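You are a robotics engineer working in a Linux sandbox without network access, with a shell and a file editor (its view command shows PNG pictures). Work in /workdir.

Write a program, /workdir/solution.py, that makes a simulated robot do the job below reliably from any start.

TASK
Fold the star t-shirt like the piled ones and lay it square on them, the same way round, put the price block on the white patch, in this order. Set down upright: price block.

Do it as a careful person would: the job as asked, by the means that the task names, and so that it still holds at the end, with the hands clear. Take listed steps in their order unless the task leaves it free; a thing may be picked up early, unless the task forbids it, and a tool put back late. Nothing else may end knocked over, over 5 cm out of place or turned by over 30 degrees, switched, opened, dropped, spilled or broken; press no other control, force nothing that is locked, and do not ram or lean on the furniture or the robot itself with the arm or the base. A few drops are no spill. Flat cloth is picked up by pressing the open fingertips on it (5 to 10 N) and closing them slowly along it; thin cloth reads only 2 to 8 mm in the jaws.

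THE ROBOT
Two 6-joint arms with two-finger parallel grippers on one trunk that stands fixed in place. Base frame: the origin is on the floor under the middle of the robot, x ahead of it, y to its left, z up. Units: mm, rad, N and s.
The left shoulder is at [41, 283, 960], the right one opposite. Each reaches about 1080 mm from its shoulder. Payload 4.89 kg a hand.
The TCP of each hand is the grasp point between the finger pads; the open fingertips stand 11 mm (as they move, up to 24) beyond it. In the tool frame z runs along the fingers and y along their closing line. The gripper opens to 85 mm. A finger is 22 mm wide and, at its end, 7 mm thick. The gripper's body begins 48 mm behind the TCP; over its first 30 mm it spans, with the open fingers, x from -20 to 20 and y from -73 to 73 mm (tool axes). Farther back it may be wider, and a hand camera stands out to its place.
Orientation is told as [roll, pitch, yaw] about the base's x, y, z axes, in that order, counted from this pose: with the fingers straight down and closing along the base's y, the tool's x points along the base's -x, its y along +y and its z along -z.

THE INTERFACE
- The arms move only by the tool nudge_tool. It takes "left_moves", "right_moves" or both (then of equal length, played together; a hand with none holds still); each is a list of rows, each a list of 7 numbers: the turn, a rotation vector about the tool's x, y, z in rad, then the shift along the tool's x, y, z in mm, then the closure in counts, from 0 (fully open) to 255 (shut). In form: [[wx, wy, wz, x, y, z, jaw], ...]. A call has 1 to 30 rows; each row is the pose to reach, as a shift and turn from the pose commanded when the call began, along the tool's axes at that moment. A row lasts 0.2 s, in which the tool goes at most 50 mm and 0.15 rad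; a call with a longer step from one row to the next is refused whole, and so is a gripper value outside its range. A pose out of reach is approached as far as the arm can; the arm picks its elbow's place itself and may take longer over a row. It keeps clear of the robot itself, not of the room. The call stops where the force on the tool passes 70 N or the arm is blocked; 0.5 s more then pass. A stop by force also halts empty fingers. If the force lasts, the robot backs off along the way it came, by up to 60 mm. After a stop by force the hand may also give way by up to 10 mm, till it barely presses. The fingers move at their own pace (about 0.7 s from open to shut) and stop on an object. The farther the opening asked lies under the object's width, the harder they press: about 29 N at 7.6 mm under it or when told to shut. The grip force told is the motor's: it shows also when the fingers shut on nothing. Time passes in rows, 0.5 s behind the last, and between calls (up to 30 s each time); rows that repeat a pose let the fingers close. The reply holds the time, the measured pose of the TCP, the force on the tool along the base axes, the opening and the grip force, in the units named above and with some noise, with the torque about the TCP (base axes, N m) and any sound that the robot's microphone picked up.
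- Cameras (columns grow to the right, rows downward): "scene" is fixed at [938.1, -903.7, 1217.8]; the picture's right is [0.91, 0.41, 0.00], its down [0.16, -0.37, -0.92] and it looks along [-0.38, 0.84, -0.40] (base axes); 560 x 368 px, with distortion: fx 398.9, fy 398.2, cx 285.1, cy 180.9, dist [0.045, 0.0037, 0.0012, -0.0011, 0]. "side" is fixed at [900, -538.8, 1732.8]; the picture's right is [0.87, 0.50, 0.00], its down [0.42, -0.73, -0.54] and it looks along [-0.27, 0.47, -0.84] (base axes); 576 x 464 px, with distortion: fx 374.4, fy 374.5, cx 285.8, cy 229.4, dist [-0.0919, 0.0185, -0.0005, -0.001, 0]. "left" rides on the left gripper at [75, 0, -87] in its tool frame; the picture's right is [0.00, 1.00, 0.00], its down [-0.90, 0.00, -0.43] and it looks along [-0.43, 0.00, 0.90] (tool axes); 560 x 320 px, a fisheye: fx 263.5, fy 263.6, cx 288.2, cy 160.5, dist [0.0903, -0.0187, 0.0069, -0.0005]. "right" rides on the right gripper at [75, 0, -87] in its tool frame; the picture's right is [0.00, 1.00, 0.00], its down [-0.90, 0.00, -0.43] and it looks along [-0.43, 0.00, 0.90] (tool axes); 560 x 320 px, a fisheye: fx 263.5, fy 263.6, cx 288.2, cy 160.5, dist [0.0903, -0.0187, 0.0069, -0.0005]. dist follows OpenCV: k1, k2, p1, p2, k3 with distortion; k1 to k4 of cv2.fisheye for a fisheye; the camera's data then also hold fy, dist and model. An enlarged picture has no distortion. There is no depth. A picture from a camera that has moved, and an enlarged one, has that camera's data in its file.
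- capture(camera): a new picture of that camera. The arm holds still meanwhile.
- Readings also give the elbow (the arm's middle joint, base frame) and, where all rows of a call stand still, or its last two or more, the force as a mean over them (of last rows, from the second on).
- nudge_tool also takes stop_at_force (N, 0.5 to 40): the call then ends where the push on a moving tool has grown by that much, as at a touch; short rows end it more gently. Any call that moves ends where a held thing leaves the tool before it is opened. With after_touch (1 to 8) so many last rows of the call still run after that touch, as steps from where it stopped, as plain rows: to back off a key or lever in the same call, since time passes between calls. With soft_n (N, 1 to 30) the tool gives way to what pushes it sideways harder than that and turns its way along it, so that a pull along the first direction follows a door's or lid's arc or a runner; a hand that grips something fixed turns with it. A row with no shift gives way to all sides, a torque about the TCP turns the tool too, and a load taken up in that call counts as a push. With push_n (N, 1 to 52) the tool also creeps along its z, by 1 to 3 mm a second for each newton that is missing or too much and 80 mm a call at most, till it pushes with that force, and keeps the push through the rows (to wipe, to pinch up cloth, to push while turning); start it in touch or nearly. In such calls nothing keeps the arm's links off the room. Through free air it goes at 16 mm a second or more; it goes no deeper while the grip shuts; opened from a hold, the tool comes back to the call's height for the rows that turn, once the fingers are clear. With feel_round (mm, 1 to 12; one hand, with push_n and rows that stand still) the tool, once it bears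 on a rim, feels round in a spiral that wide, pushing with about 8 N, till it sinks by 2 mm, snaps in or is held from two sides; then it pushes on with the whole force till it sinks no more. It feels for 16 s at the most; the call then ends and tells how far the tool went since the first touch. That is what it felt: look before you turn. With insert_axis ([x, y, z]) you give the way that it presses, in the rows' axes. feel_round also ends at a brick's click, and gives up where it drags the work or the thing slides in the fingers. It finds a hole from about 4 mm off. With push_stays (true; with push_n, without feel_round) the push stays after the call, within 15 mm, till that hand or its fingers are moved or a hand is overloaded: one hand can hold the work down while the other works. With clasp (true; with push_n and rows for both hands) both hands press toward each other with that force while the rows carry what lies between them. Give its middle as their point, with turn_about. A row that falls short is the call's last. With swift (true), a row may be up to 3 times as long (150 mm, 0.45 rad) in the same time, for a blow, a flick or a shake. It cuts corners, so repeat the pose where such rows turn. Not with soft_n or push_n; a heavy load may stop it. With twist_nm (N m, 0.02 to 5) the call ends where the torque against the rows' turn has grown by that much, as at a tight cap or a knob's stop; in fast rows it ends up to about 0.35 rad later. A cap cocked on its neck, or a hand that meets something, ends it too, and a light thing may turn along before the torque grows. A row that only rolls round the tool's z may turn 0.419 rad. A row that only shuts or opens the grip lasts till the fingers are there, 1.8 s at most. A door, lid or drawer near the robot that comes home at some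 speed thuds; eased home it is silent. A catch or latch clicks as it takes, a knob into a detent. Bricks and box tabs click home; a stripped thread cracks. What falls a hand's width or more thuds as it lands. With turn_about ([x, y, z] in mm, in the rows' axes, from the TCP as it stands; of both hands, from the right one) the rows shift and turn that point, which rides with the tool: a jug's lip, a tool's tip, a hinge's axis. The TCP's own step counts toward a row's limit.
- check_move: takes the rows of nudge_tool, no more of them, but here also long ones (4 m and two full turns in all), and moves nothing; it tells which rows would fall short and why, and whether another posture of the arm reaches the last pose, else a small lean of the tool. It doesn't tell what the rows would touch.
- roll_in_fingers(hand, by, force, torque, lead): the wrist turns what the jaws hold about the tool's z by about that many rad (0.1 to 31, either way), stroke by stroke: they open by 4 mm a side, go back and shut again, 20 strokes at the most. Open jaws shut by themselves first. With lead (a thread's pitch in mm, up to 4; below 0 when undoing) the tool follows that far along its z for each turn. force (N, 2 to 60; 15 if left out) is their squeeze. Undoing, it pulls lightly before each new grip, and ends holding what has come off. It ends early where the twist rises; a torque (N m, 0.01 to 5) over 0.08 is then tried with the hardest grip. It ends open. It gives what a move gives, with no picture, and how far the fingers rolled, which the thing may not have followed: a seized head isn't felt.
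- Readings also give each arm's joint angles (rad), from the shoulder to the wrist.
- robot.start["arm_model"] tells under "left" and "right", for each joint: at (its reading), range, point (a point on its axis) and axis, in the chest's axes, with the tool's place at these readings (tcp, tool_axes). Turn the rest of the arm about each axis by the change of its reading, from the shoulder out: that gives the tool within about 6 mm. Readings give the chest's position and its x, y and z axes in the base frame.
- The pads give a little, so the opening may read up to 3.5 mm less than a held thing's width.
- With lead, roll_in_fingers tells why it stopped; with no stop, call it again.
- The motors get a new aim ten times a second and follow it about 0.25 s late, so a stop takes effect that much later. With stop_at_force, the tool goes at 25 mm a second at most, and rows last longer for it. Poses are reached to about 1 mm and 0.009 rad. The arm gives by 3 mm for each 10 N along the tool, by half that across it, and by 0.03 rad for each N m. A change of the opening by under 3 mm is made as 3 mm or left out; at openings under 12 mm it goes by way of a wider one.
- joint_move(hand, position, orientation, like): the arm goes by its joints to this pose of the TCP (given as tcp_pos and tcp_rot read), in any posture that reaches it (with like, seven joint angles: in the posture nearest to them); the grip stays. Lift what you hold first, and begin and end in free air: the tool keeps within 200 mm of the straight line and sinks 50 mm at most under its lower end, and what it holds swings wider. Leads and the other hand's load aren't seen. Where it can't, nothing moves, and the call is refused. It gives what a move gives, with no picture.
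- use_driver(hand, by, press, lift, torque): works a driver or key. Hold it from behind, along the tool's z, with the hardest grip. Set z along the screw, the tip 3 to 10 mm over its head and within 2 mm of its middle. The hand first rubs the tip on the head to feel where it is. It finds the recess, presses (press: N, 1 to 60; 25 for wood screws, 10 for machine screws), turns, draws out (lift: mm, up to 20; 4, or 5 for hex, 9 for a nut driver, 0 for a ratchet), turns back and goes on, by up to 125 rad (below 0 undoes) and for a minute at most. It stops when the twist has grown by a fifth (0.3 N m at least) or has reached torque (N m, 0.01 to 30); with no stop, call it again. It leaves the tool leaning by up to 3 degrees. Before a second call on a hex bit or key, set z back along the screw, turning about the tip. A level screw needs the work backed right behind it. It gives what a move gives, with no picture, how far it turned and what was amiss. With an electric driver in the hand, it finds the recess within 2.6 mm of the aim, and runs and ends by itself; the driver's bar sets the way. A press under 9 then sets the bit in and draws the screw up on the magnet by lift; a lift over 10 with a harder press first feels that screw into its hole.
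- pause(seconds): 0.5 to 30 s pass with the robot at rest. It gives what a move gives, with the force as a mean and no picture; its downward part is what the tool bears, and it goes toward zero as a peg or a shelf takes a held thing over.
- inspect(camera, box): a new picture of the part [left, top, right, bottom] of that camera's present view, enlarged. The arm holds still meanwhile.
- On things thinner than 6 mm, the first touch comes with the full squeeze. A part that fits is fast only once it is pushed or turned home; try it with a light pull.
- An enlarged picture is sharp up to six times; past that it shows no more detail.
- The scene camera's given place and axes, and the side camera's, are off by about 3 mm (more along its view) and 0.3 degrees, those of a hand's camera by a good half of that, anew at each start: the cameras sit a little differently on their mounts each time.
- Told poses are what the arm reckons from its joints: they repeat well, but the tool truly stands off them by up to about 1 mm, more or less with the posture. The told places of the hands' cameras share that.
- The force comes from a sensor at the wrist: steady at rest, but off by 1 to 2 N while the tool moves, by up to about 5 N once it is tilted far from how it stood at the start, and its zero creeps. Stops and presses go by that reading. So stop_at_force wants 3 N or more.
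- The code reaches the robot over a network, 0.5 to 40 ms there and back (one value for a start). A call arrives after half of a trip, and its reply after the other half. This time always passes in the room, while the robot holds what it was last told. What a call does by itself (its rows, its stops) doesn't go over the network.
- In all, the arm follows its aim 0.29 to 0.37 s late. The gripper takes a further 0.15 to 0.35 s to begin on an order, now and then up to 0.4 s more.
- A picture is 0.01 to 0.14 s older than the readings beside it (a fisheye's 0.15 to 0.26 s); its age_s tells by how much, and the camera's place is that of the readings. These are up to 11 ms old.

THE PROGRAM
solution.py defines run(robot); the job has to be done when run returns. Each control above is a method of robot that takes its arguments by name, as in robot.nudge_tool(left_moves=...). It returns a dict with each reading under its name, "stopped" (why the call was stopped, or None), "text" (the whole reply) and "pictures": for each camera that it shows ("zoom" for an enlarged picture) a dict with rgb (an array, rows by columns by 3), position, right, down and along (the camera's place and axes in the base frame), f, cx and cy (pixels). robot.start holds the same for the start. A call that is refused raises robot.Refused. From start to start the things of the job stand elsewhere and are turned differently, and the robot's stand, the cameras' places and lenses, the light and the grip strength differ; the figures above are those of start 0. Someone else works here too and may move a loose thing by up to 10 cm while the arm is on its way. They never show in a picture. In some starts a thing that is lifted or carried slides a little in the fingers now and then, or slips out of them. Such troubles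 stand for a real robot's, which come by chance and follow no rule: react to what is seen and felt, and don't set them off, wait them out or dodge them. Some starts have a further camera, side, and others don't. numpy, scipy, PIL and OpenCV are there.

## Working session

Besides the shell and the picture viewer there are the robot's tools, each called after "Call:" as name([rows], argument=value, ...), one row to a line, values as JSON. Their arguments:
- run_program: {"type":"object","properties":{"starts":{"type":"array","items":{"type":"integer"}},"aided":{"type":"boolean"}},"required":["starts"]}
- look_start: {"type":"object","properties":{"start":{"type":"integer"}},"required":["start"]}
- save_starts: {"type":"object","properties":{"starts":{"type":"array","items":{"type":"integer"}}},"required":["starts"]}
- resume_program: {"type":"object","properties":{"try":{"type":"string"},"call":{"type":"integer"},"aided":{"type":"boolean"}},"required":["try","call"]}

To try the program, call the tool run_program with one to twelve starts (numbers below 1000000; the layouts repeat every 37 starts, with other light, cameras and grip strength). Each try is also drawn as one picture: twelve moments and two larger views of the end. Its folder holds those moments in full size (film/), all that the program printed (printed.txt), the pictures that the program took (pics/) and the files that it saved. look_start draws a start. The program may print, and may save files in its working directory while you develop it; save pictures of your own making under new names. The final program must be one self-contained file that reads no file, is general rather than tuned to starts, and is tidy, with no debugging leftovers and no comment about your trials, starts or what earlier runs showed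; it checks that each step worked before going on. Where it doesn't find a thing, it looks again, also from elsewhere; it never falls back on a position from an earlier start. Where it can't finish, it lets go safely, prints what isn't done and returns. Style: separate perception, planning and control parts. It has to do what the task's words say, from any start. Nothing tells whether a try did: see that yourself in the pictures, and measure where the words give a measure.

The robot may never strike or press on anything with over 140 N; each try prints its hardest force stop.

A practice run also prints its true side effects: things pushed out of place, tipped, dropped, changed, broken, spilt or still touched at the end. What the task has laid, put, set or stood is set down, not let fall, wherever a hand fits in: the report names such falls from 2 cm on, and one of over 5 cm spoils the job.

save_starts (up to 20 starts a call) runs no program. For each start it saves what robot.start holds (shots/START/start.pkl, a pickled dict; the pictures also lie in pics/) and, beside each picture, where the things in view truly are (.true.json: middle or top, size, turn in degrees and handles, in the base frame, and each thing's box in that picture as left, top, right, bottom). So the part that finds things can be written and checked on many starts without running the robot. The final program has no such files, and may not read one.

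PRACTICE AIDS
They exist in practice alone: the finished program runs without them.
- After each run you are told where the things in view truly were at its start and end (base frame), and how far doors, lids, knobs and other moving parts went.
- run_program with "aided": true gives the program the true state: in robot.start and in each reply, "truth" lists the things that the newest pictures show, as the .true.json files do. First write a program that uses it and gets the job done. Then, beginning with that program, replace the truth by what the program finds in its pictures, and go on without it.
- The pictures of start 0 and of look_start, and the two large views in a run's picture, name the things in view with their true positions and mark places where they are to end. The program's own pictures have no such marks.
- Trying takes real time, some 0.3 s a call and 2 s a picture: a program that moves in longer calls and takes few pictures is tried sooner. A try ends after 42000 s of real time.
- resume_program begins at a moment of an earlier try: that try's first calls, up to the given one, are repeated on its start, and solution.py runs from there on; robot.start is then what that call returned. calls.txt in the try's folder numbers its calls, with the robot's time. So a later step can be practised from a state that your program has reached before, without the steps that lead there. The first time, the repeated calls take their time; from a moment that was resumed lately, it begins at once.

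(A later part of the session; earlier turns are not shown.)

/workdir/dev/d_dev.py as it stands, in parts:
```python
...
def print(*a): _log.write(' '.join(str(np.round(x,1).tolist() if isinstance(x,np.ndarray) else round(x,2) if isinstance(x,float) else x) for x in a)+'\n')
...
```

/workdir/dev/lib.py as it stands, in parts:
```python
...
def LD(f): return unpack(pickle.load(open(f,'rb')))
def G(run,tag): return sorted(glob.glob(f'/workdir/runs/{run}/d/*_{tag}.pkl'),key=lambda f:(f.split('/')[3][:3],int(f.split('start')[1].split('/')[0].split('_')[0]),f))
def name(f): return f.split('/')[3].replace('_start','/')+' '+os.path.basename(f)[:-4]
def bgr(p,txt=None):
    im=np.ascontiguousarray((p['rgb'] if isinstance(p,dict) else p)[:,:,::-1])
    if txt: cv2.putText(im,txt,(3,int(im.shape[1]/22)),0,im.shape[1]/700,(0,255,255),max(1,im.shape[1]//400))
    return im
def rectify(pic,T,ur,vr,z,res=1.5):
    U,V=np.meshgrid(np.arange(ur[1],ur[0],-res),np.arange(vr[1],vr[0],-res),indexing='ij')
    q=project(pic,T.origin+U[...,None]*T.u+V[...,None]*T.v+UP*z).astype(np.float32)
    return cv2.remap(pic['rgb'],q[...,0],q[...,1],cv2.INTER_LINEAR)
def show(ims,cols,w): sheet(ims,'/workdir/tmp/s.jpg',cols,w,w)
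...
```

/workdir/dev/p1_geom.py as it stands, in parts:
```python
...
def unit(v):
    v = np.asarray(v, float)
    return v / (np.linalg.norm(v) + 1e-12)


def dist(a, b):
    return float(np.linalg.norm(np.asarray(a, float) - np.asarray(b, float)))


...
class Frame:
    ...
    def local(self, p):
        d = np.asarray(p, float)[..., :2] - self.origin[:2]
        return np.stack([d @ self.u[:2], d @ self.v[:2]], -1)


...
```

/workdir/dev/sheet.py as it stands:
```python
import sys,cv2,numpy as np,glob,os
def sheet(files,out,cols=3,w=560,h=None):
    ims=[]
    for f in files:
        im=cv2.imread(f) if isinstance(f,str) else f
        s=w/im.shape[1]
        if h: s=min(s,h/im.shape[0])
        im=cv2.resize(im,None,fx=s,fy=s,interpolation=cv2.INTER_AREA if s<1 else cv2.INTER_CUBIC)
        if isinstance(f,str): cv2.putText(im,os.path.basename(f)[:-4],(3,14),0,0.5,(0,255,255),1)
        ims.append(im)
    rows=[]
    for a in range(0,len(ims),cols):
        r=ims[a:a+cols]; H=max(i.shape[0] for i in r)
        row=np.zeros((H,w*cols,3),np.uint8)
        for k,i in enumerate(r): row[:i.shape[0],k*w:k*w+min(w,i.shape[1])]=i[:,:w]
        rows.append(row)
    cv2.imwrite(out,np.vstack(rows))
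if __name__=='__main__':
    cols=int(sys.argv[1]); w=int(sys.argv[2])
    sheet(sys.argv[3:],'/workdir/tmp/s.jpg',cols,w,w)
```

View /workdir/tmp/s1.jpg

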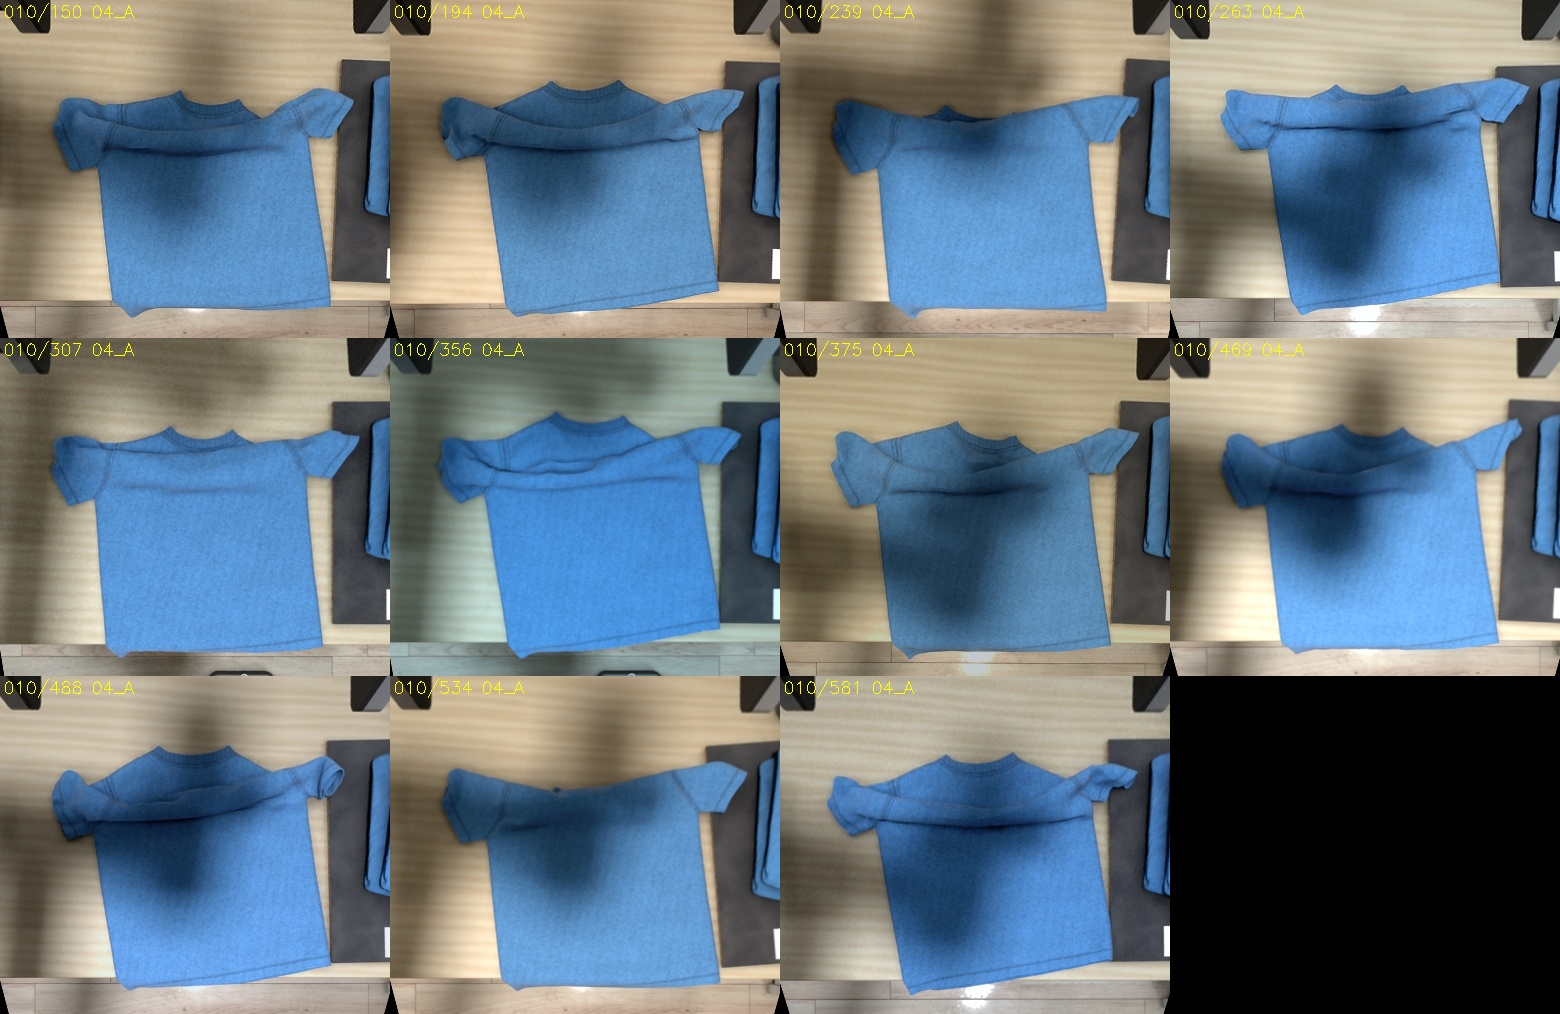

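View /workdir/tmp/s.jpg

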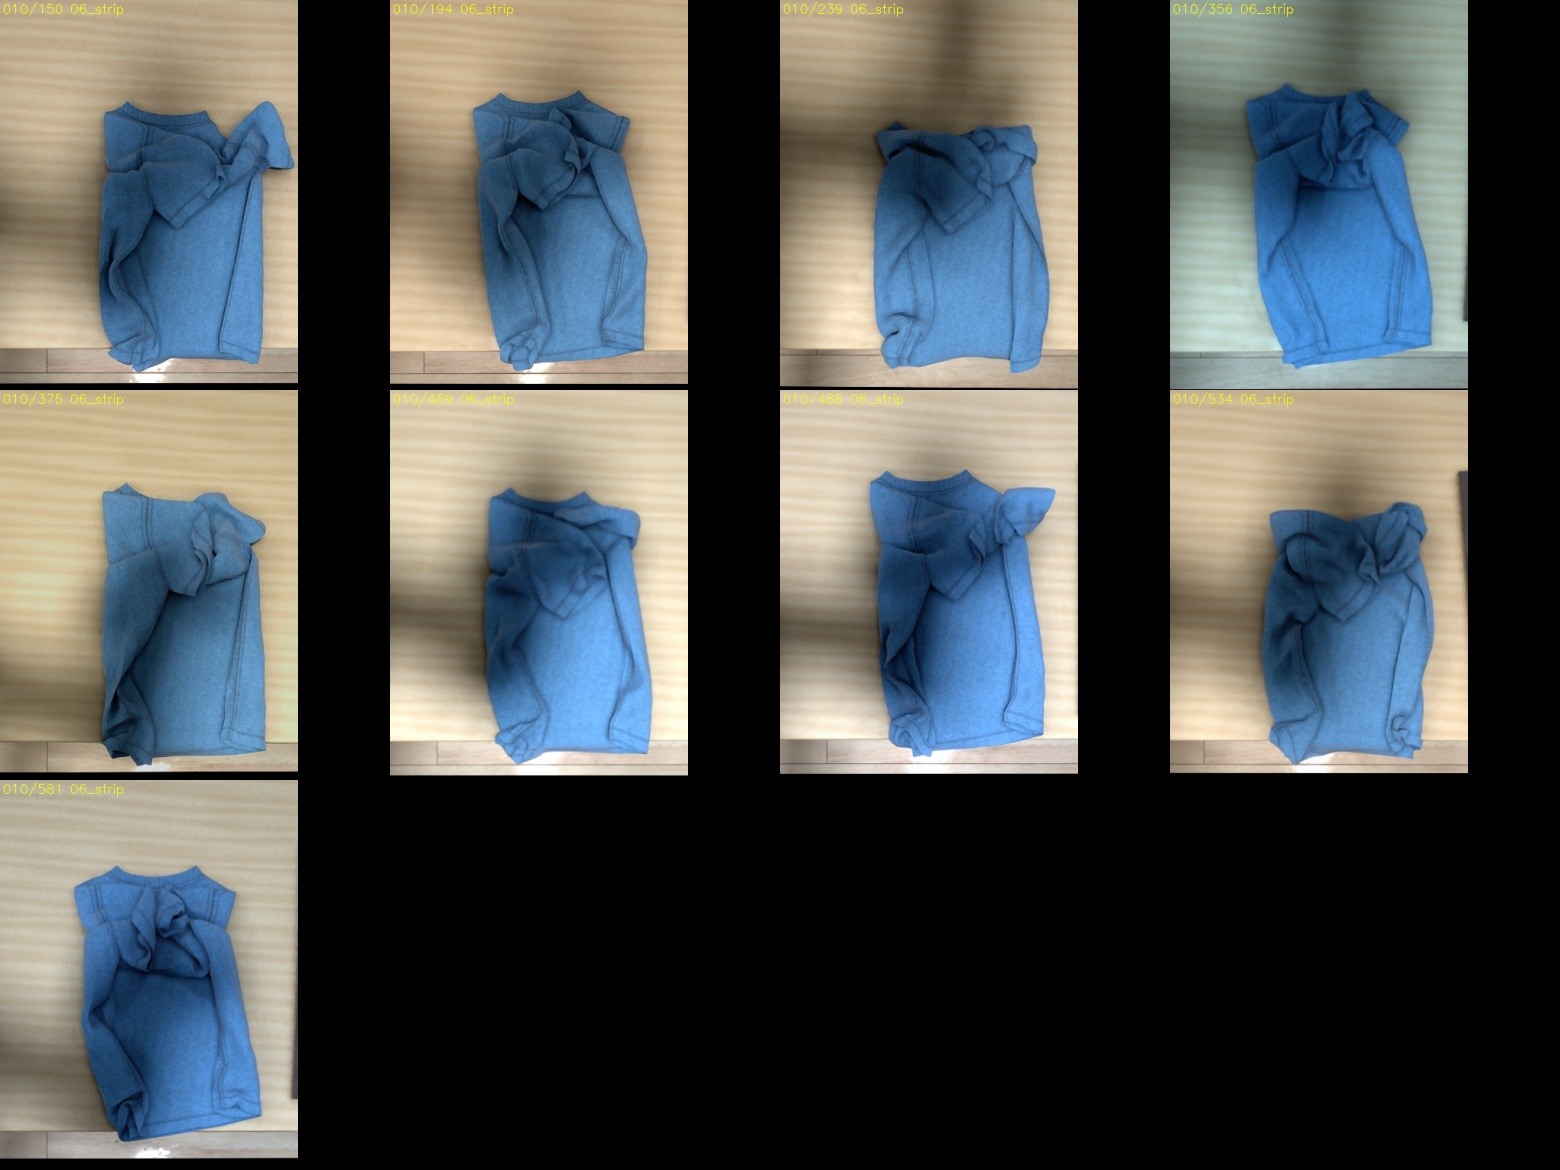

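```bash
cd /workdir; cat > tmp/v.py <<'EOF'
import sys; sys.path.insert(0,'/workdir/dev')
from lib import *
ims=[]
for s,tag in ((581,'strip'),(581,'packet'),(581,'lifted'),(581,'over'),(581,'piled'),(581,'end'),(194,'packet'),(194,'over'),(194,'piled')):
    f=G(f'010_start{s}',tag)[0]; d=LD(f); ims.append(bgr(d['pics'][1],name(f)))
show(ims,3,520)
EOF
python3 tmp/v.py
```

```text
(no output)
```

View /workdir/tmp/s.jpg

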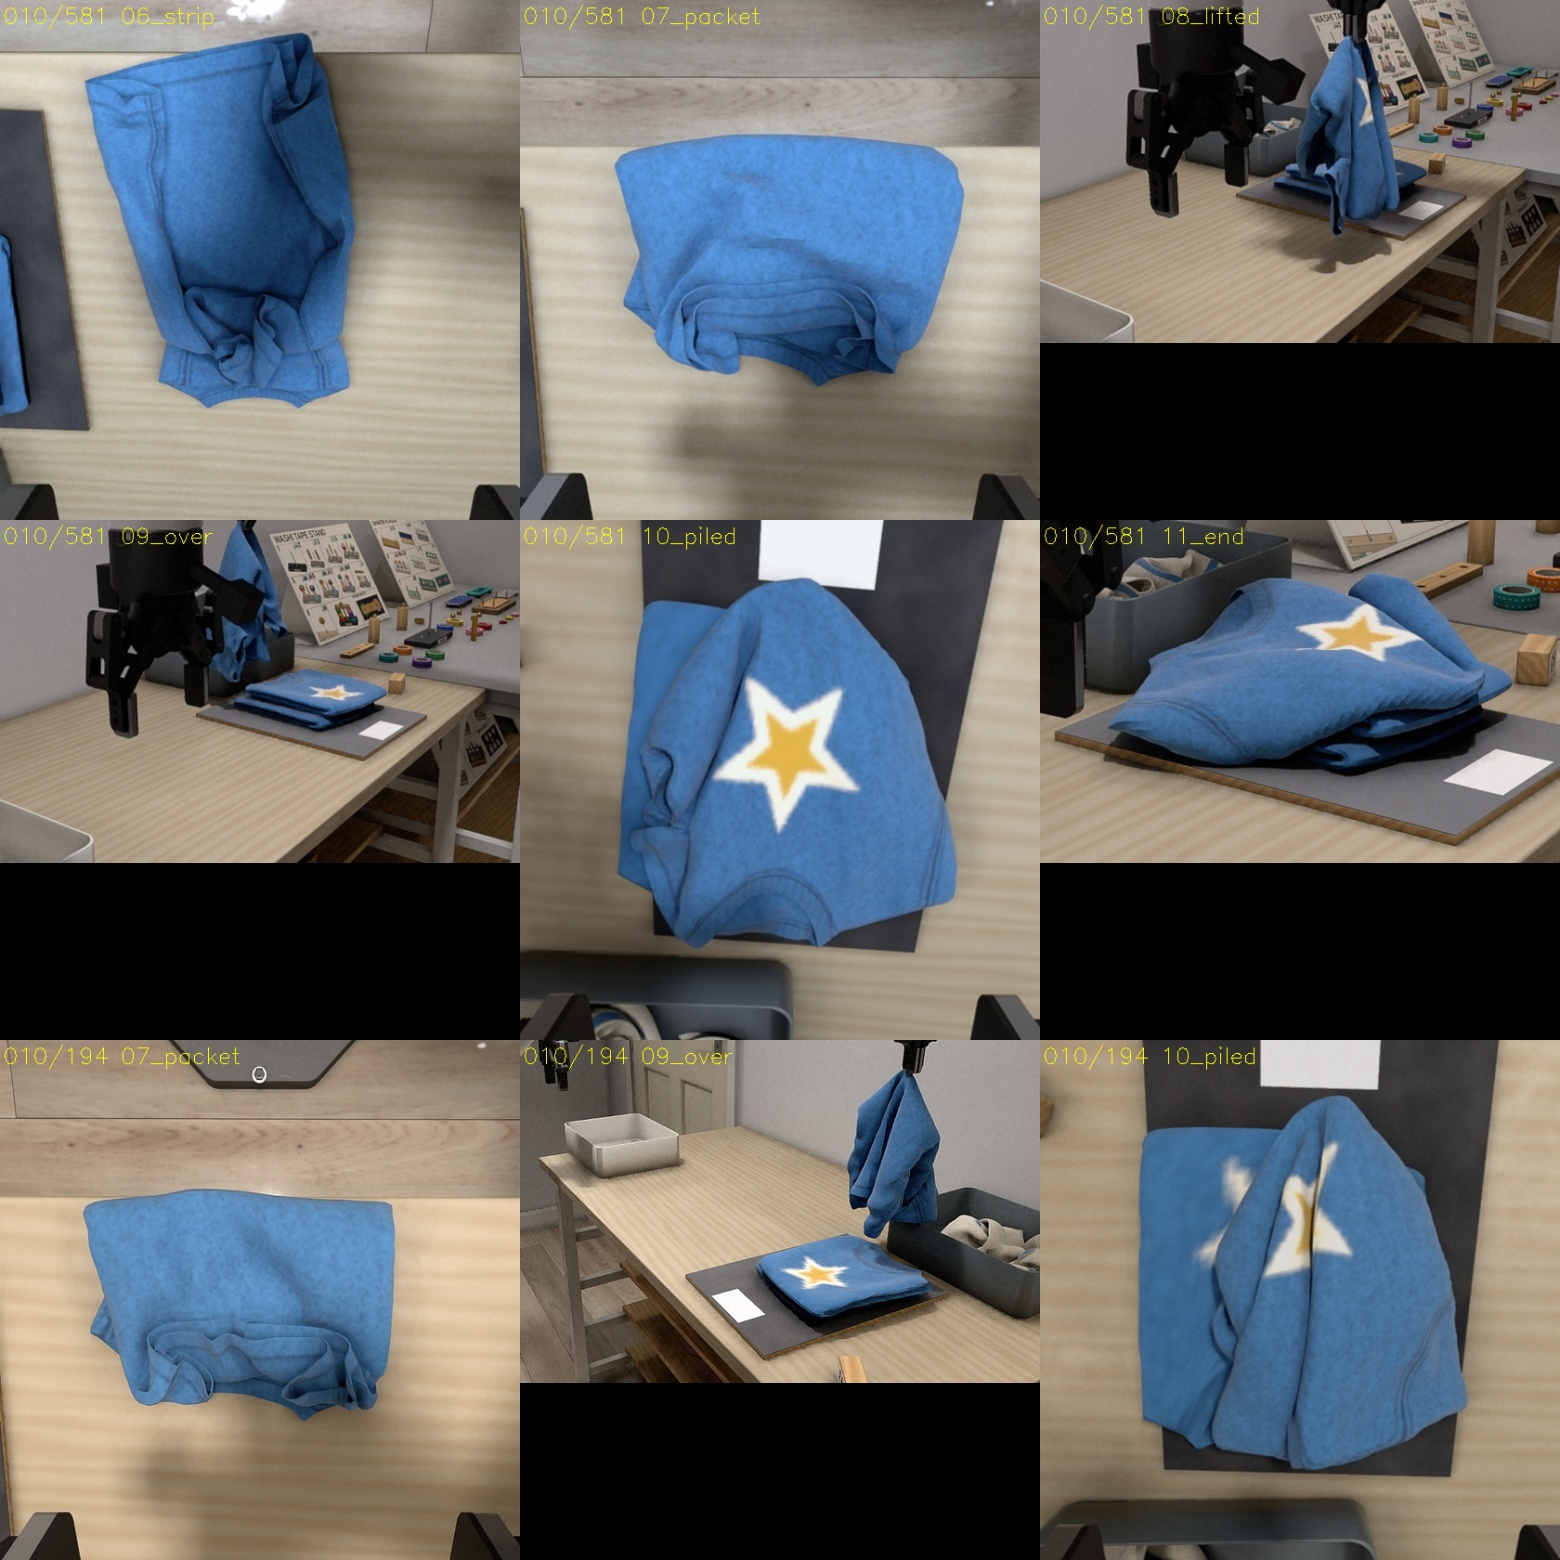

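```bash
cd /workdir; cat > tmp/v.py <<'EOF'
import sys; sys.path.insert(0,'/workdir/dev')
from lib import *
ims=[]
for s in (239,194,488,307):
    f=G(f'010_start{s}','diag')[0]; d=LD(f); T=d['T']
    im=rectify(d['pics'][1],T,(-110,400),(30,620),742,1.0).astype(np.float32)
    m=((im[...,2]-im[...,0])/(im[...,2]+im[...,0]+1)>0.12).astype(np.uint8)
    m=cv2.morphologyEx(m,cv2.MORPH_OPEN,np.ones((3,3)))
    c=max(cv2.findContours(m,cv2.RETR_EXTERNAL,cv2.CHAIN_APPROX_NONE)[0],key=cv2.contourArea)
    P=cv2.approxPolyDP(c,2.5,True)[:,0]; uv=np.c_[400-P[:,1],620-P[:,0]].astype(float)
    t=d['truth']; n=T.local(t['neck']); s2=T.local(t['own_corners'][2])
    near=uv[np.argsort(np.linalg.norm(uv-n,axis=1))]; tips=[]
    for p in near:
        if 48<dist(p,n)<68: tips.append(p)
    a,b=sorted(tips,key=lambda p:-p[1])[0],sorted(tips,key=lambda p:-p[1])[-1]
    ex=unit(a-b); ey=np.array([ex[1],-ex[0]]); o=(a+b)/2
    loc=lambda p:np.round(np.c_[(p-o)@ex,(p-o)@ey]).astype(int).tolist()
    print(s,loc(uv)); print('  truth',loc(T.local(np.array(t['own_corners']+[t['neck']]))))
EOF
python3 tmp/v.py; grep -h -B1 -A4 "target 1" runs/010_start420/log.txt | cut -c1-170
```

```text
239 [[255, -121], [200, -201], [165, -189], [161, -190], [144, -330], [146, -354], [156, -380], [149, -392], [148, -406], [132, -411], [120, -409], [107, -398], [88, -370], [-56, -230], [-117, -178], [-178, -134], [-200, -137], [-235, -108], [-251, -100], [-230, -89], [-188, -88], [-151, -59], [-73, -15], [-54, 0], [-37, -8], [3, -12], [40, -8], [54, 0], [74, -15], [167, -58], [242, -106]]
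  truth [[106, -115], [149, -394], [247, -112], [-218, -127], [3, -12]]
194 [[251, -113], [199, -195], [161, -185], [144, -380], [131, -416], [112, -437], [93, -439], [81, -434], [68, -407], [-48, -268], [-166, -148], [-202, -139], [-237, -105], [-247, -102], [-226, -93], [-200, -94], [-158, -57], [-71, -14], [-53, 0], [-39, -8], [3, -14], [35, -9], [53, 0], [69, -13], [99, -24], [185, -66], [239, -100]]
  truth [[94, -171], [106, -423], [243, -100], [-224, -134], [-2, -9]]
488 [[256, -119], [200, -198], [163, -188], [156, -299], [149, -349], [138, -384], [141, -396], [137, -419], [109, -428], [79, -386], [-37, -260], [-87, -213], [-159, -155], [-193, -167], [-217, -146], [-226, -151], [-224, -142], [-246, -128], [-248, -130], [-243, -133], [-247, -137], [-237, -138], [-238, -142], [-243, -143], [-234, -146], [-241, -164], [-247, -159], [-253, -159], [-255, -137], [-265, -138], [-265, -143], [-277, -155], [-288, -143], [-282, -131], [-277, -130], [-280, -126], [-273, -114], [-261, -115], [-251, -121], [-257, -123], [-247, -127], [-239, -119], [-213, -112], [-160, -64], [-78, -19], [-55, 0], [-44, -7], [0, -14], [38, -8], [55, 0], [69, -12], [156, -49], [236, -98]]
  truth [[111, -150], [125, -415], [247, -106], [-225, -145], [0, -12]]
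307 [[256, -114], [205, -194], [168, -184], [157, -375], [149, -424], [143, -440], [138, -443], [114, -436], [103, -440], [97, -436], [80, -406], [-14, -298], [-74, -234], [-166, -158], [-205, -159], [-225, -143], [-234, -151], [-239, -164], [-243, -158], [-249, -160], [-251, -156], [-251, -148], [-246, -144], [-248, -140], [-236, -132], [-246, -129], [-247, -134], [-257, -121], [-231, -111], [-217, -100], [-200, -97], [-160, -62], [-73, -15], [-55, 0], [-42, -7], [4, -14], [35, -9], [55, 0], [75, -15], [153, -45], [185, -61], [229, -90]]
  truth [[105, -168], [143, -441], [246, -109], [-213, -142], [2, -14]]
   truth [[903, 121, 1061], [775, 157, 879], [811, 173, 896], [807, 118, 1313]] [884.0, 112.0, 1132.0] 0.11
target 1 452.4
   t=33.3 r=710 n=12 l:[771, 158, 894] F[2.5, -0.9, -1.3] gap 0.0/25.7 
Traceback (most recent call last):
  File "solution.py", line 391, in run
    try: work(Rig(robot))
```

```bash
cd /workdir; ls dev runs; cat dev/p1_geom.py dev/p2_cam.py dev/p4_rig.py
```

```text
dev:
a1.py
a2.py
base0.py
build.sh
d_dev.py
e1.py
e2.py
e3.py
e4.py
edges.json
fake.py
kin0.py
lib.py
p1_geom.py
p2_cam.py
p4_rig.py
sheet.py
tops.py
util.py

runs:
003_start0
004_start0
004_start6
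004_start9
005_start0
005_start31
005_start6
005_start9
006_start0
006_start6
006_start9
007_start6
008_start2
009_start118
009_start127
009_start137
009_start17
009_start2
009_start41
009_start48
009_start60
009_start79
009_start87
009_start9
009_start99
010_start150
010_start194
010_start239
010_start263
010_start307
010_start356
010_start375
010_start420
010_start469
010_start488
010_start534
010_start581
import cv2
import numpy as np
from scipy import ndimage, optimize
from scipy.spatial.transform import Rotation

HANDS = ("left", "right")
OTHER = {"left": "right", "right": "left"}
UP = np.array([0.0, 0.0, 1.0])
FINGERS_DOWN = np.diag([-1.0, 1.0, -1.0])


class Trouble(Exception):
    """A step did not work out."""


# --------------------------------------------------------------------------
# Geometry
# --------------------------------------------------------------------------

def unit(v):
    v = np.asarray(v, float)
    return v / (np.linalg.norm(v) + 1e-12)


def dist(a, b):
    return float(np.linalg.norm(np.asarray(a, float) - np.asarray(b, float)))


def turn(vector):
    """Rotation matrix of a rotation vector."""
    return cv2.Rodrigues(np.asarray(vector, float))[0]


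def rotvec(matrix):
    return Rotation.from_matrix(matrix).as_rotvec()


def wrap(angle, period=2 * np.pi):
    return (angle + period / 2) % period - period / 2


def bearing(v):
    return float(np.arctan2(v[1], v[0]))


def heading(angle):
    return np.array([np.cos(angle), np.sin(angle), 0.0])


def at_height(p, z):
    return np.array([p[0], p[1], z], float)


def tool_frame(direction, tilt, spin=0.0):
    """Fingers leaning by tilt towards the bearing direction, spun about their own axis.

    Without spin the jaws close level, across that bearing."""
    return turn(UP * direction) @ turn([0, -tilt, 0]) @ FINGERS_DOWN @ turn(UP * spin)


class Frame:
    """A level frame: u runs along its bearing, v to the left of that."""

    def __init__(self, origin, angle):
        self.origin, self.angle = at_height(origin, 0.0), float(angle)
        self.u, self.v = heading(angle), heading(angle + np.pi / 2)

    def point(self, u, v, z=0.0):
        return self.origin + u * self.u + v * self.v + z * UP

    def local(self, p):
        d = np.asarray(p, float)[..., :2] - self.origin[:2]
        return np.stack([d @ self.u[:2], d @ self.v[:2]], -1)


class Kinematics:
    """One arm's joints, to tell beforehand whether a pose can be reached."""

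    JOINTS = [0, 1, 3, 4, 5, 6]

    def __init__(self, model, chest):
        self.rest = np.array(model["at"])[self.JOINTS]
        self.limits = np.array(model["range"])[self.JOINTS] + [0.08, -0.08]
        self.limits[2, 0] = 0.25
        self.points = np.array(model["point"])[self.JOINTS] + chest
        self.axes = np.array([unit(a) for a in model["axis"]])[self.JOINTS]
        self.tcp = np.array(model["tcp"]) + chest
        self.tool = Rotation.from_matrix(np.array(model["tool_axes"]).T).as_matrix()
        self.base = self.points[0]

    def forward(self, q):
        rot, shift, points, axes = np.eye(3), np.zeros(3), [], []
        for point, axis, angle in zip(self.points, self.axes, q - self.rest):
            points.append(rot @ point + shift)
            axes.append(rot @ axis)
            step = turn(axis * angle)
            shift = rot @ (point - step @ point) + shift
            rot = rot @ step
        return rot @ self.tcp + shift, rot @ self.tool, np.array(points), np.array(axes)

    def solve(self, p, rot):
        """Joint angles for a pose, or None."""
        q = self.rest.copy()
        for _ in range(40):
            now, now_rot, points, axes = self.forward(q)
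            error = np.r_[(p - now) / 300, cv2.Rodrigues(rot @ now_rot.T)[0].ravel()]
            if np.abs(error).max() < 2e-3:
                return q
            jac = np.vstack([np.cross(axes, now - points).T / 300, axes.T])
            step = jac.T @ np.linalg.solve(jac @ jac.T + 1e-3 * np.eye(6), error)
            q = np.clip(q + step * min(1, 0.5 / np.abs(step).max()), *self.limits.T)
        return None

    def outward(self, p):
        """Bearing from the arm's base to a point."""
        return bearing(np.asarray(p) - self.base)

    def radius(self, p):
        return dist(p[:2], self.base[:2])


def project(pic, points):
    """Pixels (column, row) of points of the base frame; far outside for points behind."""
    d = np.asarray(points, float) - pic["position"]
    x, y, z = d @ pic["right"], d @ pic["down"], d @ pic["along"]
    k = pic.get("dist")
    if pic.get("model") == "fisheye":
        r = np.hypot(x, y) + 1e-9
        t = np.minimum(np.arctan2(r, z), 1.5)
        scale = t * (1 + t**2 * (k[0] + t**2 * (k[1] + t**2 * (k[2] + t**2 * k[3])))) / r
        x, y = x * scale, y * scale
    else:
        x, y = x / np.maximum(z, 1e-3), y / np.maximum(z, 1e-3)
        if k is not None:
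            r2 = np.minimum(x * x + y * y, 1.5)
            scale = 1 + r2 * (k[0] + r2 * (k[1] + r2 * k[4]))
            x, y = (x * scale + 2 * k[2] * x * y + k[3] * (r2 + 2 * x * x),
                    y * scale + 2 * k[3] * x * y + k[2] * (r2 + 2 * y * y))
    pixels = np.stack([pic["cx"] + pic["f"] * x, pic["cy"] + pic.get("fy", pic["f"]) * y], -1)
    return np.clip(pixels, -1e4, 1e4)


def rays(pic, pixels):
    """Unit directions in the base frame through pixels."""
    pixels = np.asarray(pixels, float).reshape(-1, 1, 2)
    lens = np.array([[pic["f"], 0, pic["cx"]], [0, pic.get("fy", pic["f"]), pic["cy"]], [0, 0, 1]])
    if pic.get("model") == "fisheye":
        flat = cv2.fisheye.undistortPoints(pixels, lens, np.asarray(pic["dist"], float))
    else:
        flat = cv2.undistortPoints(pixels, lens, np.asarray(pic.get("dist", np.zeros(5)), float))
    d = flat[:, 0, :1] * pic["right"] + flat[:, 0, 1:] * pic["down"] + pic["along"]
    return d / np.linalg.norm(d, axis=1, keepdims=True)


def on_level(pic, pixels, z):
    """Where the rays through pixels meet the height z."""
    d = rays(pic, pixels)
    return pic["position"] + d * ((z - pic["position"][2]) / np.minimum(d[:, 2], -1e-6))[:, None]


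# --------------------------------------------------------------------------
# Control
# --------------------------------------------------------------------------

JAW_WIDTH = 85.0
CAMERA_IN_TOOL = np.array([75.0, 0.0, -87.0])
CAMERA_SLANT = 0.445
PAD_HALF_WIDTH = 11.0


def tip_reach(gap):
    """How far the fingertips stand beyond the TCP at an opening."""
    return 11.0 + 13.0 * (1 - (gap / JAW_WIDTH) ** 1.7)


class Rig:
    """The two arms and the cameras. A waypoint is (place, orientation, opening); None keeps it."""

    def __init__(self, robot):
        self.robot, self.state = robot, robot.start
        chest = np.array(robot.start["chest position"], float)
        self.arm = {h: Kinematics(ARM_MODEL(robot)[h], chest) for h in HANDS}
        self.aim = {h: self.measured(h) for h in HANDS}
        self.opening = {h: self.gap(h) if self.gap(h) > 12 else 0.0 for h in HANDS}

    def measured(self, hand):
        rot = Rotation.from_euler("xyz", self.state[hand + "_tcp_rot"]).as_matrix()
        return np.array(self.state[hand + "_tcp_pos"], float), rot @ FINGERS_DOWN

    def place(self, hand):
        return self.aim[hand][0].copy()

    def gap(self, hand):
        return self.state[hand + "_finger_gap"]

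    def force(self, hand):
        return np.array(self.state[hand + "_wrist_force"], float)

    def holds(self, hand):
        return self.opening[hand] < 12 and self.gap(hand) > 0.8

    def reaches(self, hand, p, rot):
        return self.arm[hand].solve(np.asarray(p, float), rot) is not None

    def _note(self, reply):
        if "left_tcp_pos" in reply:
            self.state = reply
        return reply

    def _rows(self, hand, path):
        origin, axes = self.aim[hand]
        return [[*map(float, rotvec(axes.T @ rot)), *map(float, axes.T @ (p - origin)),
                 int(np.clip(round(255 * (1 - gap / JAW_WIDTH)), 0, 255))] for p, rot, gap in path]

    def play(self, paths, **options):
        """Runs one pose a row for each hand. Returns whether a stop ended it."""
        feeling = "stop_at_force" in options or "push_n" in options
        for first in range(0, len(next(iter(paths.values()))), 30):
            parts = {h: path[first:first + 30] for h, path in paths.items()}
            moves = {h + "_moves": self._rows(h, part) for h, part in parts.items()}
            stopped = self._note(self.robot.nudge_tool(**moves, **options))["stopped"]
            TRACE(self, parts, options)
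            short = False
            for hand, part in parts.items():
                p, rot, self.opening[hand] = part[-1]
                off = dist(self.measured(hand)[0], p) > 12
                self.aim[hand] = self.measured(hand) if stopped or feeling or off else (p, rot)
                short |= off
            if stopped and "stop_at_force" in options:
                return True
            if stopped or (short and not feeling):
                raise Trouble(f"a move ended early: {stopped or 'the pose is out of reach'}")
        return False

    def route(self, goals, speed=240.0, rest=0):
        """Rows through the waypoints of one or both hands, which pass them together."""
        now = {h: (*self.aim[h], self.opening[h]) for h in goals}
        paths = {h: [] for h in goals}
        for k in range(max(map(len, goals.values()))):
            ahead = {}
            for hand, way in goals.items():
                goal = (*way[min(k, len(way) - 1)], None, None)
                ahead[hand] = tuple(old if new is None else new for old, new in zip(now[hand], goal))
            spins = {h: rotvec(now[h][1].T @ ahead[h][1]) for h in goals}
            count = int(np.ceil(max(max(dist(now[h][0], ahead[h][0]) / (0.2 * speed),
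                                        np.linalg.norm(spins[h]) / 0.145, 1) for h in goals)))
            for hand in goals:
                (p, rot, gap), (q, _, new_gap) = now[hand], ahead[hand]
                for s in np.arange(1, count + 1) / count:
                    paths[hand].append((p + s * (np.asarray(q, float) - p), rot @ turn(s * spins[hand]),
                                        gap + s * (new_gap - gap)))
                now[hand] = paths[hand][-1]
        return {h: path + path[-1:] * rest for h, path in paths.items()}

    def move(self, goals, speed=240.0, rest=0, **options):
        return self.play(self.route(goals, speed, rest), **options)

    def capture(self, camera):
        return self._note(self.robot.capture(camera=camera))["pictures"][camera]

    def enlarge(self, camera, view, points, margin=10):
        """An enlarged picture of the part of a camera's view that holds these points."""
        pixels = project(view, points)
        size = np.array(view["rgb"].shape[1::-1])
        low = np.clip(pixels.min(0) - margin, 0, size - 30)
        high = np.clip(pixels.max(0) + margin, low + 30, size)
        reply = self.robot.inspect(camera=camera, box=[int(x) for x in (*low, *high)])
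        return self._note(reply)["pictures"]["zoom"]
```

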